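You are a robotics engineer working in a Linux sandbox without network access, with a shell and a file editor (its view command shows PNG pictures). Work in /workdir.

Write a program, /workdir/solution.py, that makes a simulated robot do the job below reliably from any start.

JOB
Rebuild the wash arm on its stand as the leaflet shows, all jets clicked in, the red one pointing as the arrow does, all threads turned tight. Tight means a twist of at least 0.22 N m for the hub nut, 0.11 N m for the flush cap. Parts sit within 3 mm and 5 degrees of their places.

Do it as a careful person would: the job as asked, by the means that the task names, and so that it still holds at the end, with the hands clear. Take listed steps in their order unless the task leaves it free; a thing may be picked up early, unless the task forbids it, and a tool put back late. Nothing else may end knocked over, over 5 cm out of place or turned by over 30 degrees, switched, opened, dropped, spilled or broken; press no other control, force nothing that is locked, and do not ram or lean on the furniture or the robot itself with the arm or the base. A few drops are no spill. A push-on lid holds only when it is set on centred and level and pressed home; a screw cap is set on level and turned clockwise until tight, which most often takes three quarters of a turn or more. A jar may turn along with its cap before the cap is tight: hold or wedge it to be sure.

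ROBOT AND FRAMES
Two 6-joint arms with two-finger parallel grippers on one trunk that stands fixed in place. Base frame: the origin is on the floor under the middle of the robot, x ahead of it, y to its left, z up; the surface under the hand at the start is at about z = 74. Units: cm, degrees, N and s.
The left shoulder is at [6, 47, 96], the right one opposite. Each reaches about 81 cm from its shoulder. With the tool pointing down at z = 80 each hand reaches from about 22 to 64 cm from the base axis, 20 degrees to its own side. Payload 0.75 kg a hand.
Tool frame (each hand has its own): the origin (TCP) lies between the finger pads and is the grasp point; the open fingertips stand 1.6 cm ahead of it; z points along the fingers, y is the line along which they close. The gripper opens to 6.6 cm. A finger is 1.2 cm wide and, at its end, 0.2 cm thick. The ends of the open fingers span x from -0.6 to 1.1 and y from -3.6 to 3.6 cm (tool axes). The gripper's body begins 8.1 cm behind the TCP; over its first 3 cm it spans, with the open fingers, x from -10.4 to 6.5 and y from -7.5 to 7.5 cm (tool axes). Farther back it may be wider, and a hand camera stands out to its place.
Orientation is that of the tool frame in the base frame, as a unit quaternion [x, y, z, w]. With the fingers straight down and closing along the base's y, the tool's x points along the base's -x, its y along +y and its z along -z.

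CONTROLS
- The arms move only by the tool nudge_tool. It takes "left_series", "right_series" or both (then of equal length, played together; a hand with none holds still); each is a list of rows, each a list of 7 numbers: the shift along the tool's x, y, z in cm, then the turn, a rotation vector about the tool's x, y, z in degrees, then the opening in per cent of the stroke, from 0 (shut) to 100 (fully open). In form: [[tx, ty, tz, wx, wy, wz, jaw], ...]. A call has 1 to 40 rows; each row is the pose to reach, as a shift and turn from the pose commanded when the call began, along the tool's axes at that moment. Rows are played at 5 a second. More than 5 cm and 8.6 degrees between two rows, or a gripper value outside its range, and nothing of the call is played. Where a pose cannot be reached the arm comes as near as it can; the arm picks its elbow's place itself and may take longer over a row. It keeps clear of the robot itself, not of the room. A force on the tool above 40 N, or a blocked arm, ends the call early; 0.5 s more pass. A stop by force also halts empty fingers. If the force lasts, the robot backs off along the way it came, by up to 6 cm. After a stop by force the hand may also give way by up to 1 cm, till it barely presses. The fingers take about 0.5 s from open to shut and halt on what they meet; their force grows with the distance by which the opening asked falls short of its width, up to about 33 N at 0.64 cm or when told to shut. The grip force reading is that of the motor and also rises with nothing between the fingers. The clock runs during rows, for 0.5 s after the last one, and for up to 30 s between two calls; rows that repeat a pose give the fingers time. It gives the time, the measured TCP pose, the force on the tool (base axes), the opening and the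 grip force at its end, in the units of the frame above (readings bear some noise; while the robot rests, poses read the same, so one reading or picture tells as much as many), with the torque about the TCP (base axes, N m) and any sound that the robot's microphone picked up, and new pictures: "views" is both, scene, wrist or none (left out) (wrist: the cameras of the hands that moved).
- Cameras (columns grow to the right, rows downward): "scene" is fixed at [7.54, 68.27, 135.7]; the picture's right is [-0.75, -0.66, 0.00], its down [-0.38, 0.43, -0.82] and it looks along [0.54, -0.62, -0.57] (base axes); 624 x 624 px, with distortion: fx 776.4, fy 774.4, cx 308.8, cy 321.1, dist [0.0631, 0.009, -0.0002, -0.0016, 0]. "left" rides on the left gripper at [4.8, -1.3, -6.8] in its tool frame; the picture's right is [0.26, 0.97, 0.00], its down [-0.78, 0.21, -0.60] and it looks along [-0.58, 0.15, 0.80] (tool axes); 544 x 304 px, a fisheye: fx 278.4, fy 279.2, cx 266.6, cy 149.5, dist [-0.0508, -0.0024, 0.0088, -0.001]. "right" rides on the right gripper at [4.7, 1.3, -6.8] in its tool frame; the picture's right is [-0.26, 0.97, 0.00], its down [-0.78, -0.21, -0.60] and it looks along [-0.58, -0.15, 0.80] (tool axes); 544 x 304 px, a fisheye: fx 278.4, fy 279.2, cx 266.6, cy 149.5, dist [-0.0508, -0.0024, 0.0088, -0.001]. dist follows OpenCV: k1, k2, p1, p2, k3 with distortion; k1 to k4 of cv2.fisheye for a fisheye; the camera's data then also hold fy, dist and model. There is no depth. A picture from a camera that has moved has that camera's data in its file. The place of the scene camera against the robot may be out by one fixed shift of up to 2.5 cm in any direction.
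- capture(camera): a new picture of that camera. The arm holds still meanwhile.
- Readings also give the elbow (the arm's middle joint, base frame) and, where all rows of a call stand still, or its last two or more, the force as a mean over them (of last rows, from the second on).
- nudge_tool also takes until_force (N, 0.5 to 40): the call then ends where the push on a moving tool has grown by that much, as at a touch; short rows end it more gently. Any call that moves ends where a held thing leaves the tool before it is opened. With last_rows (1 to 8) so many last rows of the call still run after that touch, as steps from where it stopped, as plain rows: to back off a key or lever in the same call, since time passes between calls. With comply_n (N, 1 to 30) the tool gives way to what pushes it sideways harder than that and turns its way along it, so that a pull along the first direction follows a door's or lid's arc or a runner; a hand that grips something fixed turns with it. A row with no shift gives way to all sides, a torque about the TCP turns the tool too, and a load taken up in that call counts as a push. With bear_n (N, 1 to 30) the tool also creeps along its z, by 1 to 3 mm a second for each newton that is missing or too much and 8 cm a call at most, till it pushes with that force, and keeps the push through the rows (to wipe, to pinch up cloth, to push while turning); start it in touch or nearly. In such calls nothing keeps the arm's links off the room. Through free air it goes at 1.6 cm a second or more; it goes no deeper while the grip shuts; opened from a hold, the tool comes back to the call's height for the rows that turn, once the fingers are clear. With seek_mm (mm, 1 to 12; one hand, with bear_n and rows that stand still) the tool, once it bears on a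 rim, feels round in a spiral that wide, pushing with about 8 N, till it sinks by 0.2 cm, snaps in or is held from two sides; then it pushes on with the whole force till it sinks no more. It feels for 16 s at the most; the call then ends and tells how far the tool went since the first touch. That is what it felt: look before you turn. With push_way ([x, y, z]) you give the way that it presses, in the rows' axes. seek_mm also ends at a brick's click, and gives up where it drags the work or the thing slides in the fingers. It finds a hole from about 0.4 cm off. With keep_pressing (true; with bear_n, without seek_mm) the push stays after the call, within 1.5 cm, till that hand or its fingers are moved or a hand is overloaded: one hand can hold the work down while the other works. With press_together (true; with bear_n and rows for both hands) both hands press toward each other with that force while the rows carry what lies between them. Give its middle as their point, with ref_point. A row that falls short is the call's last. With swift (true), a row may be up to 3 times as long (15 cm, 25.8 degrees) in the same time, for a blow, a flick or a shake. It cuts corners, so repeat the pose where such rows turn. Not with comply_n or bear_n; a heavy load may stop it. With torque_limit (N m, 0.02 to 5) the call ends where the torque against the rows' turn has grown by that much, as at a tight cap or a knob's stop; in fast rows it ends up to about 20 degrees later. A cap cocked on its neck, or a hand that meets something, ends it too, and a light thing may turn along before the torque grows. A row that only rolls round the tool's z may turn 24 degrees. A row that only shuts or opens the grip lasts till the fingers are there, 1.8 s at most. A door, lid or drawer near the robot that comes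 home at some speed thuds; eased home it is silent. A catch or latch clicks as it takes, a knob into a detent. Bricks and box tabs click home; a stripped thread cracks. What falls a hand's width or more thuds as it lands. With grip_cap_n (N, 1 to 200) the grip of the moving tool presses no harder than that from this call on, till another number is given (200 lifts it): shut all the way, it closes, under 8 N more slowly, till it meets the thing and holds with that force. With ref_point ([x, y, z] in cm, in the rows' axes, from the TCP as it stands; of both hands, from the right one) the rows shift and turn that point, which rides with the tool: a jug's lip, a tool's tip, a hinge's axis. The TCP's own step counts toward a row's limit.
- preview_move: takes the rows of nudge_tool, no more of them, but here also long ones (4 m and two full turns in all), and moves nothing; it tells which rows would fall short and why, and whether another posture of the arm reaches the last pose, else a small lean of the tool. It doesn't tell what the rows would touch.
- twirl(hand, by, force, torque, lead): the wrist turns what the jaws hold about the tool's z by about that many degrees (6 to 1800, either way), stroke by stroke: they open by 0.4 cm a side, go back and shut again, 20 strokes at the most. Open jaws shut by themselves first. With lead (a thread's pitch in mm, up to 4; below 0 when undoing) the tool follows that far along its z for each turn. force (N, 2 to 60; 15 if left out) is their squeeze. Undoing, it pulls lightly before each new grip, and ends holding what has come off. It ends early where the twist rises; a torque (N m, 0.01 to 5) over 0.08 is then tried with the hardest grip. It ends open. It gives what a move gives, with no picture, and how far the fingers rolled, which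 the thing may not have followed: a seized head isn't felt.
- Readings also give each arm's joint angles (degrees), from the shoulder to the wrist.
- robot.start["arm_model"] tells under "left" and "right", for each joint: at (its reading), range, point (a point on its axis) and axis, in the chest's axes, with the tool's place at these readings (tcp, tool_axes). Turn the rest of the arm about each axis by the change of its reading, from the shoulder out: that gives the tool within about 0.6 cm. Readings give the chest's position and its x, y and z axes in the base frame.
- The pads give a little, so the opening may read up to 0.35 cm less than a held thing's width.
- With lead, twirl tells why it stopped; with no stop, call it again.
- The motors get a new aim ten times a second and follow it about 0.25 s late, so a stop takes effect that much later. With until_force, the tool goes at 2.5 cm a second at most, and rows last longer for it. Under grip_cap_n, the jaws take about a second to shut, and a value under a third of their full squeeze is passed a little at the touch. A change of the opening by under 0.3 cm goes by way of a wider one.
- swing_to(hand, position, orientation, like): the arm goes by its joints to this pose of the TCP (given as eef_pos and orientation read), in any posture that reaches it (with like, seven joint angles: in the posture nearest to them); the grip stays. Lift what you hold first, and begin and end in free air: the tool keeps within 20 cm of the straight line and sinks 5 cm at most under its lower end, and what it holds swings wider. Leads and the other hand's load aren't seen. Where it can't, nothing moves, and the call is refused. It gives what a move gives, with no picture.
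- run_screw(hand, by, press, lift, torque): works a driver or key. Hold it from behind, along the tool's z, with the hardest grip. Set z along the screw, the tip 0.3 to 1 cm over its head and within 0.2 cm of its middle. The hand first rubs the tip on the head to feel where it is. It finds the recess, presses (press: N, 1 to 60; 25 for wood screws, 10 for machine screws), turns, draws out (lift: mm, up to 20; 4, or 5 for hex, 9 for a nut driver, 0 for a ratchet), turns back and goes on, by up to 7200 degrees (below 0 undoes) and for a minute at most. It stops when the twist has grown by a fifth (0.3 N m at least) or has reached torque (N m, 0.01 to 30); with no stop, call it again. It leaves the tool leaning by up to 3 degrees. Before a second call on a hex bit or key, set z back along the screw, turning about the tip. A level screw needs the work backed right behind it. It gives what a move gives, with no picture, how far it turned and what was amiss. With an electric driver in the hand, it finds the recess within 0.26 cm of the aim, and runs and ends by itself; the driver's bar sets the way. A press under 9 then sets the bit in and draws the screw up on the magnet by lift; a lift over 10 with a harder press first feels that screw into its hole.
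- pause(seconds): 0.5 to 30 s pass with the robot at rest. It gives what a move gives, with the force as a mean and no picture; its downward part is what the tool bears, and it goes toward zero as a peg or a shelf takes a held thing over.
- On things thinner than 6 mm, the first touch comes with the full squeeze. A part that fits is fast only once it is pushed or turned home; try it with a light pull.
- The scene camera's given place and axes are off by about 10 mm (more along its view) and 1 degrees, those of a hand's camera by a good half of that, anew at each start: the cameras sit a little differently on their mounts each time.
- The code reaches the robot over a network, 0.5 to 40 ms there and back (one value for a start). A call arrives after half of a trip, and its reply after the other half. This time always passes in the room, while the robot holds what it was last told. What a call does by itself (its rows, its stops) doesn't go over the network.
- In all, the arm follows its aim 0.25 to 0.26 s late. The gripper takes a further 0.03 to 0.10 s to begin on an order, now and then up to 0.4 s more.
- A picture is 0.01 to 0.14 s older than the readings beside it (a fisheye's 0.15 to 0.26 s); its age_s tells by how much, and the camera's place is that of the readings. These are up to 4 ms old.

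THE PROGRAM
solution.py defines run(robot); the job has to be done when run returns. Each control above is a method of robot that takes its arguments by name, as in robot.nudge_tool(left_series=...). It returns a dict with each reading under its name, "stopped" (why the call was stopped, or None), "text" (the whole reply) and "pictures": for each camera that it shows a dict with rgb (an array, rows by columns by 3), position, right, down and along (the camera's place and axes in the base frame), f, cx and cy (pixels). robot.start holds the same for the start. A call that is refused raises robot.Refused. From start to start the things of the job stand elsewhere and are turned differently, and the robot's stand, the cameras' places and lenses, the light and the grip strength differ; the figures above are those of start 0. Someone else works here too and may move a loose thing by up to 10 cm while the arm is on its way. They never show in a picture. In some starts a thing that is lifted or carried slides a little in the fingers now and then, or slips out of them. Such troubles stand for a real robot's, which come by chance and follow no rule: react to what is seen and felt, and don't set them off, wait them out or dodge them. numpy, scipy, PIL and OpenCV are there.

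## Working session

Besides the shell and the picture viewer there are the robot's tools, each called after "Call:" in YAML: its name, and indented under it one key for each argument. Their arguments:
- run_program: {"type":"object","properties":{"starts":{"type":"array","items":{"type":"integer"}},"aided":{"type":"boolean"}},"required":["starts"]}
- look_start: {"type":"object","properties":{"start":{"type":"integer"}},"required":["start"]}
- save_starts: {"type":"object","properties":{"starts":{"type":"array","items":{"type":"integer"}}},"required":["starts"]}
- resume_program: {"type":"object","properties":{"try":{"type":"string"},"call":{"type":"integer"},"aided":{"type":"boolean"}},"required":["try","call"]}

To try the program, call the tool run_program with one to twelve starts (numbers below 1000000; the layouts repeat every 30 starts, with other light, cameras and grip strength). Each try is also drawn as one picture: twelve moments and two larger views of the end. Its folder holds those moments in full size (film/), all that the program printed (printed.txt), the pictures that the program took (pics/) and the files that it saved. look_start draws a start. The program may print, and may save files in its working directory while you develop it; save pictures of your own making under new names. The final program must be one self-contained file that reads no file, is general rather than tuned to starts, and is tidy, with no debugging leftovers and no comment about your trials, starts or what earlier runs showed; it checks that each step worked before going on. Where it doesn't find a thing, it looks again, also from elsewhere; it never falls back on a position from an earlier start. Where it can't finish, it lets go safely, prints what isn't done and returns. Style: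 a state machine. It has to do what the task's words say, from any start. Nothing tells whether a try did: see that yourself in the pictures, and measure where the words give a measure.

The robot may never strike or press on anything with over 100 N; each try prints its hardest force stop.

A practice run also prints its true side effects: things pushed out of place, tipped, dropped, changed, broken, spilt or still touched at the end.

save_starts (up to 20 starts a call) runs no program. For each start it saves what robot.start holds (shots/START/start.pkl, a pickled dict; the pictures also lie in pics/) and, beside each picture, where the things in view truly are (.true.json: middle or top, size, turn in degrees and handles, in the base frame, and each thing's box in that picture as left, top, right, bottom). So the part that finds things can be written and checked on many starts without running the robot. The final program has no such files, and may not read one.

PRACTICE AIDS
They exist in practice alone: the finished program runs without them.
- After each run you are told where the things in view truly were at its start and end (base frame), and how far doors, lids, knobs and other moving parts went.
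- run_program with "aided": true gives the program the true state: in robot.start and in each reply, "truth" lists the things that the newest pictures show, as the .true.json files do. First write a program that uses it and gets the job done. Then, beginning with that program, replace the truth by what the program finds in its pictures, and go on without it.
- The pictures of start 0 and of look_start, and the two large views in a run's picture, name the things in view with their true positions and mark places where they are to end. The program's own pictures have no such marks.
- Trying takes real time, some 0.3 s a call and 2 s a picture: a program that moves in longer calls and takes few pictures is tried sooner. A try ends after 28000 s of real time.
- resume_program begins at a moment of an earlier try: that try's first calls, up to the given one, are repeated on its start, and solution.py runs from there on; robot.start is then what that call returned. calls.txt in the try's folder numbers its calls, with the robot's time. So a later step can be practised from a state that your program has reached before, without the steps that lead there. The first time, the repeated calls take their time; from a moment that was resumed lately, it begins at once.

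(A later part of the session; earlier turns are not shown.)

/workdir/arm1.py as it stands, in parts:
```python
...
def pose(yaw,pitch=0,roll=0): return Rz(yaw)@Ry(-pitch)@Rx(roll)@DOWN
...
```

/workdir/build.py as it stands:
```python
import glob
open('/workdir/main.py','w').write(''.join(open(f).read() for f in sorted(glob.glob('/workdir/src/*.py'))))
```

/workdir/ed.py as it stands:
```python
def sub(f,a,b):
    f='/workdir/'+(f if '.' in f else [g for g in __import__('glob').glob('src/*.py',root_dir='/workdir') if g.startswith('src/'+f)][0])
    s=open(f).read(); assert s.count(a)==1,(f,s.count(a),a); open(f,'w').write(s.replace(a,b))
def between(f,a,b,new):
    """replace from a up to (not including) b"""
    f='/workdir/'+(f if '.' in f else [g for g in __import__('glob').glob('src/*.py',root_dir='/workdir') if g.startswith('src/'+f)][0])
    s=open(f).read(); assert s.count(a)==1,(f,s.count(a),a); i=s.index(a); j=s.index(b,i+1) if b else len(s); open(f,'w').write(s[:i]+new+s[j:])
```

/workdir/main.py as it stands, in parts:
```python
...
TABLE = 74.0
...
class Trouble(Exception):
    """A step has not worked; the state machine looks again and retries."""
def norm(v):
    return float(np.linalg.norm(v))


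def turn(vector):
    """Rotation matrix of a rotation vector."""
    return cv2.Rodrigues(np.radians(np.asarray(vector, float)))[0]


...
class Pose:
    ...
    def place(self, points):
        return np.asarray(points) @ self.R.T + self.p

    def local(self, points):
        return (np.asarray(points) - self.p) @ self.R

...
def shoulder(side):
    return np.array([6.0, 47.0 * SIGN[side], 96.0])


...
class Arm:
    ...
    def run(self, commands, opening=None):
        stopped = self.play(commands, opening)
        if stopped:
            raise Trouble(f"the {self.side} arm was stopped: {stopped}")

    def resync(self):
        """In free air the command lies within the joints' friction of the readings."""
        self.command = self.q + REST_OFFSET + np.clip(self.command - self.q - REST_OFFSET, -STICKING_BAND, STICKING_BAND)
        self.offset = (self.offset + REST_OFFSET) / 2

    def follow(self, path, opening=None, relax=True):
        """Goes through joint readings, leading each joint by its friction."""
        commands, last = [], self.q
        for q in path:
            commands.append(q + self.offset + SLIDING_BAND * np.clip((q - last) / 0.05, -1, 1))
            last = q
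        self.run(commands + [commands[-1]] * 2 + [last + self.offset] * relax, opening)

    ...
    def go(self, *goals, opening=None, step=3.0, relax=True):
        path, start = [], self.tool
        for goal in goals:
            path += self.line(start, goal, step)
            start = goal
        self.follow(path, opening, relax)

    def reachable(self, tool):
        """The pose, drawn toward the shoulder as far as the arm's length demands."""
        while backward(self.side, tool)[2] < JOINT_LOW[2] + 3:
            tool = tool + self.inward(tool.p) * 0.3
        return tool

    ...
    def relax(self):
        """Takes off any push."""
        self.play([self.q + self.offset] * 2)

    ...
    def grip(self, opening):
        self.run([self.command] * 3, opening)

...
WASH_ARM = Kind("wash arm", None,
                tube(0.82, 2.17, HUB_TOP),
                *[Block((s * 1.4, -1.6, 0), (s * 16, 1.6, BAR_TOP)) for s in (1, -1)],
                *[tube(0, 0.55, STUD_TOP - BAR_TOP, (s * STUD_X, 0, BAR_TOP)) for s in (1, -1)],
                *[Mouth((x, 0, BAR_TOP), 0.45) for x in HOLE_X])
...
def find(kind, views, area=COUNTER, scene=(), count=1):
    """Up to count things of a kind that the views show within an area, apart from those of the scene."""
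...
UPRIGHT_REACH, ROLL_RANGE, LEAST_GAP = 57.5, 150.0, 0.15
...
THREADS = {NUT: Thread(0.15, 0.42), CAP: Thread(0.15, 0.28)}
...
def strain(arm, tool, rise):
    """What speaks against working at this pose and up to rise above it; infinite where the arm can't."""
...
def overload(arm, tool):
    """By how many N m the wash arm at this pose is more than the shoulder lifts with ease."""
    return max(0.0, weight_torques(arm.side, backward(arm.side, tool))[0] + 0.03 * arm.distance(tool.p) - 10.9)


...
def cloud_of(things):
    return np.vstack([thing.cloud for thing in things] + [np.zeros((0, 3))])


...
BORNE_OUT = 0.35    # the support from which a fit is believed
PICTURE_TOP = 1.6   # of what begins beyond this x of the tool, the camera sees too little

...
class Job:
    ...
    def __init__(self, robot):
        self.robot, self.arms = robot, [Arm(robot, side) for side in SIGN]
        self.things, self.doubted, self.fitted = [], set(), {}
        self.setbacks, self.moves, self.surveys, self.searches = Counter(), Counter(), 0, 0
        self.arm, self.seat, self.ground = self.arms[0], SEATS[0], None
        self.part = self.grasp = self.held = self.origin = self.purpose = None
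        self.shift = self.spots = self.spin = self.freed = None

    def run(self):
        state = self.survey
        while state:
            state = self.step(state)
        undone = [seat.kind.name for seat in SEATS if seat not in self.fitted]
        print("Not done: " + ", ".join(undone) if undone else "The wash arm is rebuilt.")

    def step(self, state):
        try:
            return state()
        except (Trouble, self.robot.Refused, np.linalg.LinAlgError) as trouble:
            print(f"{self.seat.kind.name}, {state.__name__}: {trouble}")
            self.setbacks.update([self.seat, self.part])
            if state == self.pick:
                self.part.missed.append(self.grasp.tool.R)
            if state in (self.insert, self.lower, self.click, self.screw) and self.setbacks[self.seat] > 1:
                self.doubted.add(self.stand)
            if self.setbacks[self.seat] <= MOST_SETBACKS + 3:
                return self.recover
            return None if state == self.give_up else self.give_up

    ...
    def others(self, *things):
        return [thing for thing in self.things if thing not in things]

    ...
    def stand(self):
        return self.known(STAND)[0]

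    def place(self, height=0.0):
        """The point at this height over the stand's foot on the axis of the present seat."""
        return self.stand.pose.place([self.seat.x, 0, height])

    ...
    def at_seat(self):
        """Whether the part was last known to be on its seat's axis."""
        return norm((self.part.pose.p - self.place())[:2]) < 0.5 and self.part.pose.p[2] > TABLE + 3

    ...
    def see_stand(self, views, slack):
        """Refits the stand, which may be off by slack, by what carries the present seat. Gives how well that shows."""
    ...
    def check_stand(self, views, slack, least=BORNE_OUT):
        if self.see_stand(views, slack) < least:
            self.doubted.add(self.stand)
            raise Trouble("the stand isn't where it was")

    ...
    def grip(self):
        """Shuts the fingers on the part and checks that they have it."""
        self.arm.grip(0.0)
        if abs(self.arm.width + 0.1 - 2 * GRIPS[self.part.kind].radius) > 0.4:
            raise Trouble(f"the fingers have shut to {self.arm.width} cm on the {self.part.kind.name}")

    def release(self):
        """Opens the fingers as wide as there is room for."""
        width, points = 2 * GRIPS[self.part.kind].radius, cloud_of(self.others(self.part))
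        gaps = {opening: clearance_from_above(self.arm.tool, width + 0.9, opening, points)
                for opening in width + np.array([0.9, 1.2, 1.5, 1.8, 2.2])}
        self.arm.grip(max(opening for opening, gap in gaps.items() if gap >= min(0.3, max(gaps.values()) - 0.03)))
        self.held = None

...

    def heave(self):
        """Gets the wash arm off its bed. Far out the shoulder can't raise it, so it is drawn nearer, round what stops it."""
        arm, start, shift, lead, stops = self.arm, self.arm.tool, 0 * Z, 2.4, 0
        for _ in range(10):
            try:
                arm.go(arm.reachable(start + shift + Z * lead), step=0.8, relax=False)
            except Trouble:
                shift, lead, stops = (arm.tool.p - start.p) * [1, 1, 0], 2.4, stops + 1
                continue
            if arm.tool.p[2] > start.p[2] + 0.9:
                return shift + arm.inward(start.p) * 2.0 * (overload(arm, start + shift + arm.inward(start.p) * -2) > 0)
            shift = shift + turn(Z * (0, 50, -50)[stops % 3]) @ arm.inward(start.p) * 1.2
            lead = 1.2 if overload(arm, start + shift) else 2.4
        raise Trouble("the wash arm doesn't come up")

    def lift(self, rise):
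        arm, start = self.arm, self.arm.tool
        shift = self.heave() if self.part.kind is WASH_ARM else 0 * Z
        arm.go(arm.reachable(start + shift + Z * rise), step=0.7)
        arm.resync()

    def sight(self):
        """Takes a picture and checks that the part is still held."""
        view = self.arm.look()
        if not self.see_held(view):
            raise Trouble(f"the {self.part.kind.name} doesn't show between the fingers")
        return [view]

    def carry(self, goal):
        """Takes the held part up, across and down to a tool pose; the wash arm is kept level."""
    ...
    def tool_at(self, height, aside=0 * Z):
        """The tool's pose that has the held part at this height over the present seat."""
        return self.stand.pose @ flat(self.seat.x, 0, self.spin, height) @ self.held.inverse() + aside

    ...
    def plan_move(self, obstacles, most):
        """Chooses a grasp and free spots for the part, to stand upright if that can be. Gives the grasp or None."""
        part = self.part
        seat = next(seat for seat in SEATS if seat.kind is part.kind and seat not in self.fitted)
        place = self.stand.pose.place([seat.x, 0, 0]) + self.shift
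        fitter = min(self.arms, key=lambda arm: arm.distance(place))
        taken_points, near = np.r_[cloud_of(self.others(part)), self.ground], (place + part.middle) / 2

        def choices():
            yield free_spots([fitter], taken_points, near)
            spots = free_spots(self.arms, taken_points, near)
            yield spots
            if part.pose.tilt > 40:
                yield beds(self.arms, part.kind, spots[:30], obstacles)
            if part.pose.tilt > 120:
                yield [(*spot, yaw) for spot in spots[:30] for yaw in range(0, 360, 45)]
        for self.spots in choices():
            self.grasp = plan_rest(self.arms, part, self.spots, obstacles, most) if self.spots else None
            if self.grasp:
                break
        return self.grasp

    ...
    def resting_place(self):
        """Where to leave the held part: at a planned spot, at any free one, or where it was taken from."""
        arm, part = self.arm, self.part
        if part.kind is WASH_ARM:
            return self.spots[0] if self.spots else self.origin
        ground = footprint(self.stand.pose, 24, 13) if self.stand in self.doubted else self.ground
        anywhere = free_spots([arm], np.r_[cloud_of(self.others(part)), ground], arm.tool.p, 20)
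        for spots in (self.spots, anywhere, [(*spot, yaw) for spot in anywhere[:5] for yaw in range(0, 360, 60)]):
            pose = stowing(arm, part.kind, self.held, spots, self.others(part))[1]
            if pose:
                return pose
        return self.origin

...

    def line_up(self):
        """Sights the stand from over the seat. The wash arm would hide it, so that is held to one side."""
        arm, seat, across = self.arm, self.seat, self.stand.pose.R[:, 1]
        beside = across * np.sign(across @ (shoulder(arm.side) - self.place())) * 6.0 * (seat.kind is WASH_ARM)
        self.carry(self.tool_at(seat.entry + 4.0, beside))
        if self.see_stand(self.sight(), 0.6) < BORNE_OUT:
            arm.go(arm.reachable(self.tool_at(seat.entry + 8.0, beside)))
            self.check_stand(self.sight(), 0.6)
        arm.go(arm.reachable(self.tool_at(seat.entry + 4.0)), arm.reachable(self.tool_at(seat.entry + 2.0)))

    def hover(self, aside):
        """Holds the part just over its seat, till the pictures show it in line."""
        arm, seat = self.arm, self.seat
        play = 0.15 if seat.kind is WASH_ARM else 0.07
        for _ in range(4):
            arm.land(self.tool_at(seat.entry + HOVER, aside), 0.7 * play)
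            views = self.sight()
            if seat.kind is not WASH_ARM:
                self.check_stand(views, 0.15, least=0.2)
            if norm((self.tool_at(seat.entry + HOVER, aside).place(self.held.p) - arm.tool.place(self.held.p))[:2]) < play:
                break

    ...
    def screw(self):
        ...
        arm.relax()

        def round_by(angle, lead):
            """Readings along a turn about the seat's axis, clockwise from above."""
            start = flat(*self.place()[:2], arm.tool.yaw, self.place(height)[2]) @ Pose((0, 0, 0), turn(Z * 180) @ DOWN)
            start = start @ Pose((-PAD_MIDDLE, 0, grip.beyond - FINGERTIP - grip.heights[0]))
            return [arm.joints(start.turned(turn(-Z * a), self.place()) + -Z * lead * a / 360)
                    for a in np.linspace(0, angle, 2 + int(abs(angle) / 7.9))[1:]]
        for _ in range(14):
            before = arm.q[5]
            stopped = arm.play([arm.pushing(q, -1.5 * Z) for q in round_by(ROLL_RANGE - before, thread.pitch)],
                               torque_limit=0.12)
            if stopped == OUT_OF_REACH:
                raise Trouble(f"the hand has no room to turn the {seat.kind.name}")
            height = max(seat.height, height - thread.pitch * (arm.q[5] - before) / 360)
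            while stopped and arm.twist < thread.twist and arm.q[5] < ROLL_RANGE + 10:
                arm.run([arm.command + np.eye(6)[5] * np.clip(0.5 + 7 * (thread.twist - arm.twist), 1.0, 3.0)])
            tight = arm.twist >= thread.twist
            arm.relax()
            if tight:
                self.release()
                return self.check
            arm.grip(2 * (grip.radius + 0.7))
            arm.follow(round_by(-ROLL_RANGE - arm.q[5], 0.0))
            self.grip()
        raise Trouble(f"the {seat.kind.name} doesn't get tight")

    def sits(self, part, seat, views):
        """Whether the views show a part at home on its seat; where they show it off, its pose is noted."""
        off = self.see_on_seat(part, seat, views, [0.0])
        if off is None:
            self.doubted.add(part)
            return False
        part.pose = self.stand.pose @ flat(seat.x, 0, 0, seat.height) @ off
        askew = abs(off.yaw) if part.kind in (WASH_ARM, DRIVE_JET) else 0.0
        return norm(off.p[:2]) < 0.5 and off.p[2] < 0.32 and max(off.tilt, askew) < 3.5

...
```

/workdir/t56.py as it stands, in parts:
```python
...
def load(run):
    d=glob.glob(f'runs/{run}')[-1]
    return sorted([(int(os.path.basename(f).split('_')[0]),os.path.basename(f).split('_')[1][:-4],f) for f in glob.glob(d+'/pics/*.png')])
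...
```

```bash
cd /workdir; export OMP_NUM_THREADS=1 OPENBLAS_NUM_THREADS=1; python3 - <<'E'
from ed import *
between('h','    def heave(self):','    def lift(self, rise):','''    def heave(self):
        """Gets the wash arm off its bed. Far out the shoulder can't raise it, so it is drawn nearer, round what stops it."""
        arm, start, shift, stops = self.arm, self.arm.tool, 0 * Z, 0
        inward = arm.inward(start.p)
        for _ in range(10):
            lead = 1.2 if overload(arm, start + shift) else 2.4
            try:
                arm.go(arm.reachable(start + shift + Z * lead), step=0.8, relax=False)
            except Trouble:
                shift, stops = (arm.tool.p - start.p) * [1, 1, 0], stops + 1
            if arm.tool.p[2] > start.p[2] + 0.9:
                return shift + inward * 2.0 * (overload(arm, start + shift + inward * -2) > 0)
            shift = shift + turn(Z * (0, 0, 50, -50)[stops % 4]) @ inward * 1.2
        raise Trouble("the wash arm doesn't come up")

''')
sub('h','''        self.shift = self.spots = self.spin = self.freed = None
''','''        self.shift = self.spots = self.spin = self.freed = None
        self.barred = np.zeros((0, 3))      # places at which setting a part down has failed
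''')
sub('h','''            if state in (self.insert, self.lower, self.click, self.screw) and self.setbacks[self.seat] > 1:
''','''            if state == self.put_down:
                self.barred, self.spots = np.r_[self.barred, [self.arm.tool.p]], []
            if state == self.screw or (state in (self.insert, self.lower, self.click) and self.setbacks[self.seat] > 1):
''')
sub('h','''        return norm((self.part.pose.p - self.place())[:2]) < 0.5 and self.part.pose.p[2] > TABLE + 3''',
'''        play = 1.2 if self.part.kind in THREADS else 0.5
        return norm((self.part.pose.p - self.place())[:2]) < play and self.part.pose.p[2] > TABLE + 3''')
sub('h','np.r_[cloud_of(self.others(part)), self.ground], (place','np.r_[cloud_of(self.others(part)), self.ground, self.barred], (place')
sub('h','np.r_[cloud_of(self.others(part)), ground], arm.tool.p, 20)','np.r_[cloud_of(self.others(part)), ground, self.barred], arm.tool.p, 20)')
sub('h','''        for _ in range(14):
            before = arm.q[5]''','''        for _ in range(18):
            before = arm.q[5]''')
between('h','''            height = max(seat.height, height - thread.pitch''','''        raise Trouble(f"the {seat.kind.name} doesn't get tight")''','''            if stopped:
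                self.tighten(thread.twist)
            height = max(seat.height, height - thread.pitch * (arm.q[5] - before) / 360)
            tight = arm.twist >= thread.twist
            arm.relax()
            if tight:
                self.release()
                return self.check
            if arm.q[5] > ROLL_RANGE - 40:
                arm.grip(2 * (grip.radius + 0.7))
                arm.follow(round_by(-ROLL_RANGE - arm.q[5], 0.0))
                self.grip()
''')
sub('h','''    def sits(self, part, seat, views):''','''    def tighten(self, twist):
        """Rolls the wrist on in small steps up to a twist, unless the thread turns out to be running freely."""
        arm, felt = self.arm, []
        while arm.twist < twist and arm.q[5] < ROLL_RANGE + 10 and len(felt) < 30:
            arm.run([arm.command + np.eye(6)[5] * np.clip(0.5 + 7 * (twist - arm.twist), 1.0, 3.0)])
            felt.append(arm.twist)
            if len(felt) > 5 and np.mean(felt[-6:]) < FREE_TWIST:
                break

    def sits(self, part, seat, views):''')
sub('h','''PICTURE_TOP = 1.6 ''','''FREE_TWIST = 0.13   # up to this the wrist's friction alone shows as a twist
PICTURE_TOP = 1.6 ''')
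between('h','    def line_up(self):','    def hover(self, aside):','''    def vantage(self, rise):
        """The tool's pose over the seat. The wash arm would hide the stand, so it is held to one side and back."""
        arm, tool, across = self.arm, self.tool_at(self.seat.entry + rise), self.stand.pose.R[:, 1]
        if self.seat.kind is not WASH_ARM:
            return tool
        tool = tool + across * np.sign(across @ (shoulder(arm.side) - self.place())) * 6.0
        back = tool.R[:, 0] * [1, 1, 0]
        back = back / (back @ back) * max(0.0, tool.local(self.place(3.0))[0] - 0.5)
        return next((tool + back * share for share in (1.0, 0.5) if strain(arm, tool + back * share, 0) < 10), tool)

    def line_up(self):
        """Sights the stand from over the seat and comes down toward it."""
        arm, seat = self.arm, self.seat
        self.carry(self.vantage(4.0))
        if self.see_stand(self.sight(), 0.6) < BORNE_OUT:
            arm.go(arm.reachable(self.vantage(8.0)))
            self.check_stand(self.sight(), 0.6)
        arm.go(arm.reachable(self.tool_at(seat.entry + 4.0)), arm.reachable(self.tool_at(seat.entry + 2.0)))

''')
E
python3 build.py; python3 lint.py; cat > t69.py <<'E'
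import pickle,glob,sys,re,numpy as np
rows=[]
for d in sorted(glob.glob('runs/03[15689]_start*')):
    try: log=pickle.load(open(d+'/log.pkl','rb'))
    except Exception: continue
    for i,(name,k,r) in enumerate(log):
        for side in ('left','right'):
            if side+'_series' in k:
                q=r[side+'_joint angles']; p=r[side+'_eef_pos']; bad='out of reach' in r['text']
                if bad or (abs(q[0])>67 and p[2]<86): rows.append((bad,round(abs(q[0])),round(q[1]),round(p[0]),round(p[2]),side[0],d[14:], r['text'][r['text'].find('out of reach')-60:][:260].replace('\n',' ') if bad else ''))
    del log
good=sorted({r[1:7] for r in rows if not r[0]},reverse=True); print(len(good),good[:45])
seen=set()
for r in rows:
    if r[0] and r[6] not in seen: seen.add(r[6]); print(r)
E
python3 t69.py
```

```text
unused local hides eye
long lines []
prints [1653, 1683, 1706, 1790, 1796, 2105, 2258]
507 [(77, 52, 30, 79, 'r', '202'), (76, 55, 30, 77, 'r', '202'), (76, 55, 30, 76, 'r', '202'), (76, 50, 30, 82, 'r', '202'), (75, 64, 32, 77, 'l', '181'), (75, 64, 32, 76, 'l', '181'), (75, 61, 32, 79, 'l', '181'), (75, 59, 32, 81, 'l', '181'), (75, 43, 22, 83, 'r', '176'), (75, 42, 22, 83, 'r', '176'), (75, 41, 22, 84, 'r', '176'), (74, 61, 31, 77, 'r', '97'), (74, 60, 32, 77, 'r', '97'), (74, 60, 31, 77, 'r', '97'), (74, 57, 31, 79, 'r', '97'), (74, 55, 31, 81, 'r', '97'), (74, 49, 23, 82, 'r', '174'), (74, 49, 22, 82, 'r', '174'), (74, 49, 21, 82, 'r', '176'), (74, 44, 22, 84, 'r', '176'), (74, 43, 22, 84, 'r', '176'), (74, 42, 23, 84, 'r', '176'), (74, 42, 22, 85, 'r', '176'), (74, 42, 22, 84, 'r', '176'), (73, 55, 23, 84, 'r', '174'), (73, 55, 23, 83, 'r', '174'), (73, 55, 23, 82, 'r', '174'), (73, 54, 34, 82, 'l', '102'), (73, 54, 23, 84, 'r', '174'), (73, 53, 23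, 86, 'r', '174'), (73, 53, 23, 84, 'r', '174'), (73, 50, 23, 83, 'r', '155'), (73, 50, 23, 82, 'r', '174'), (73, 49, 23, 82, 'r', '174'), (73, 48, 23, 84, 'r', '176'), (73, 48, 22, 84, 'r', '176'), (73, 48, 22, 83, 'r', '176'), (73, 48, 22, 82, 'r', '176'), (73, 47, 22, 85, 'r', '176'), (72, 60, 32, 79, 'r', '97'), (72, 60, 27, 76, 'l', '176'), (72, 59, 27, 76, 'l', '176'), (72, 57, 28, 78, 'l', '207'), (72, 57, 28, 77, 'l', '207'), (72, 56, 27, 79, 'l', '176')]
(True, 70, 23, 21, 83, 'r', '168', "0.6, 115.8] right_elbow: [11.62, -30.88, 121.59] right hand out of reach, approached as far as the arm can: row 10 (row 10: the arm would meet the robot's body; short by 0.0 cm and 5.0 degrees) right joints allow a turn about the tool's z of: [0.0, -80.0] ches")
(True, 57, 65, 38, 88, 'l', '169', ', 90.3, -163.3] left_elbow: [22.5, 21.86, 103.31] left hand out of reach, approached as far as the arm can: row 5 (row 5: joint 2 at its end (1 is at the shoulder); short by 0.5 cm and 1.0 degrees) right_eef_pos: [29.02, -46.68, 97.61] right_orientation: [0.01')
```

```bash
cd /workdir; wc -l src/*.py; diff old042.py main.py
```

```text
   175 src/a_base.py
   148 src/b_camera.py
   219 src/c_arm.py
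   196 src/d_shapes.py
   323 src/e_fit.py
   285 src/f_find.py
   400 src/g_plan.py
   766 src/h_job.py
  2512 total
1760a1761
> FREE_TWIST = 0.13   # up to this the wrist's friction alone shows as a twist
1781a1783
>         self.barred = np.zeros((0, 3))      # places at which setting a part down has failed
1798c1800,1802
<             if state in (self.insert, self.lower, self.click, self.screw) and self.setbacks[self.seat] > 1:
---
>             if state == self.put_down:
>                 self.barred, self.spots = np.r_[self.barred, [self.arm.tool.p]], []
>             if state == self.screw or (state in (self.insert, self.lower, self.click) and self.setbacks[self.seat] > 1):
1835c1839,1840
<         return norm((self.part.pose.p - self.place())[:2]) < 0.5 and self.part.pose.p[2] > TABLE + 3
---
>         play = 1.2 if self.part.kind in THREADS else 0.5
>         return norm((self.part.pose.p - self.place())[:2]) < play and self.part.pose.p[2] > TABLE + 3
1968c1973,1974
<         arm, start, shift, lead, stops = self.arm, self.arm.tool, 0 * Z, 2.4, 0
---
>         arm, start, shift, stops = self.arm, self.arm.tool, 0 * Z, 0
>         inward = arm.inward(start.p)
1969a1976
>             lead = 1.2 if overload(arm, start + shift) else 2.4
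1973,1974c1980
<                 shift, lead, stops = (arm.tool.p - start.p) * [1, 1, 0], 2.4, stops + 1
<                 continue
---
>                 shift, stops = (arm.tool.p - start.p) * [1, 1, 0], stops + 1
1976,1978c1982,1983
<                 return shift + arm.inward(start.p) * 2.0 * (overload(arm, start + shift + arm.inward(start.p) * -2) > 0)
<             shift = shift + turn(Z * (0, 50, -50)[stops % 3]) @ arm.inward(start.p) * 1.2
<             lead = 1.2 if overload(arm, start + shift) else 2.4
---
>                 return shift + inward * 2.0 * (overload(arm, start + shift + inward * -2) > 0)
>             shift = shift + turn(Z * (0, 0, 50, -50)[stops % 4]) @ inward * 1.2
2182c2187
<         taken_points, near = np.r_[cloud_of(self.others(part)), self.ground], (place + part.middle) / 2
---
>         taken_points, near = np.r_[cloud_of(self.others(part)), self.ground, self.barred], (place + part.middle) / 2
2254c2259
<         anywhere = free_spots([arm], np.r_[cloud_of(self.others(part)), ground], arm.tool.p, 20)
---
>         anywhere = free_spots([arm], np.r_[cloud_of(self.others(part)), ground, self.barred], arm.tool.p, 20)
2299a2305,2314
>     def vantage(self, rise):
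>         """The tool's pose over the seat. The wash arm would hide the stand, so it is held to one side and back."""
>         arm, tool, across = self.arm, self.tool_at(self.seat.entry + rise), self.stand.pose.R[:, 1]
>         if self.seat.kind is not WASH_ARM:
>             return tool
>         tool = tool + across * np.sign(across @ (shoulder(arm.side) - self.place())) * 6.0
>         back = tool.R[:, 0] * [1, 1, 0]
>         back = back / (back @ back) * max(0.0, tool.local(self.place(3.0))[0] - 0.5)
>         return next((tool + back * share for share in (1.0, 0.5) if strain(arm, tool + back * share, 0) < 10), tool)
> 
2301,2304c2316,2318
<         """Sights the stand from over the seat. The wash arm would hide it, so that is held to one side."""
<         arm, seat, across = self.arm, self.seat, self.stand.pose.R[:, 1]
<         beside = across * np.sign(across @ (shoulder(arm.side) - self.place())) * 6.0 * (seat.kind is WASH_ARM)
<         self.carry(self.tool_at(seat.entry + 4.0, beside))
---
>         """Sights the stand from over the seat and comes down toward it."""
>         arm, seat = self.arm, self.seat
>         self.carry(self.vantage(4.0))
2306c2320
<             arm.go(arm.reachable(self.tool_at(seat.entry + 8.0, beside)))
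---
>             arm.go(arm.reachable(self.vantage(8.0)))
2395c2409
<         for _ in range(14):
---
>         for _ in range(18):
2400a2415,2416
>             if stopped:
>                 self.tighten(thread.twist)
2402,2403d2417
<             while stopped and arm.twist < thread.twist and arm.q[5] < ROLL_RANGE + 10:
<                 arm.run([arm.command + np.eye(6)[5] * np.clip(0.5 + 7 * (thread.twist - arm.twist), 1.0, 3.0)])
2409,2411c2423,2426
<             arm.grip(2 * (grip.radius + 0.7))
<             arm.follow(round_by(-ROLL_RANGE - arm.q[5], 0.0))
<             self.grip()
---
>             if arm.q[5] > ROLL_RANGE - 40:
>                 arm.grip(2 * (grip.radius + 0.7))
>                 arm.follow(round_by(-ROLL_RANGE - arm.q[5], 0.0))
>                 self.grip()
2412a2428,2436
> 
>     def tighten(self, twist):
>         """Rolls the wrist on in small steps up to a twist, unless the thread turns out to be running freely."""
>         arm, felt = self.arm, []
>         while arm.twist < twist and arm.q[5] < ROLL_RANGE + 10 and len(felt) < 30:
>             arm.run([arm.command + np.eye(6)[5] * np.clip(0.5 + 7 * (twist - arm.twist), 1.0, 3.0)])
>             felt.append(arm.twist)
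>             if len(felt) > 5 and np.mean(felt[-6:]) < FREE_TWIST:
>                 break
```

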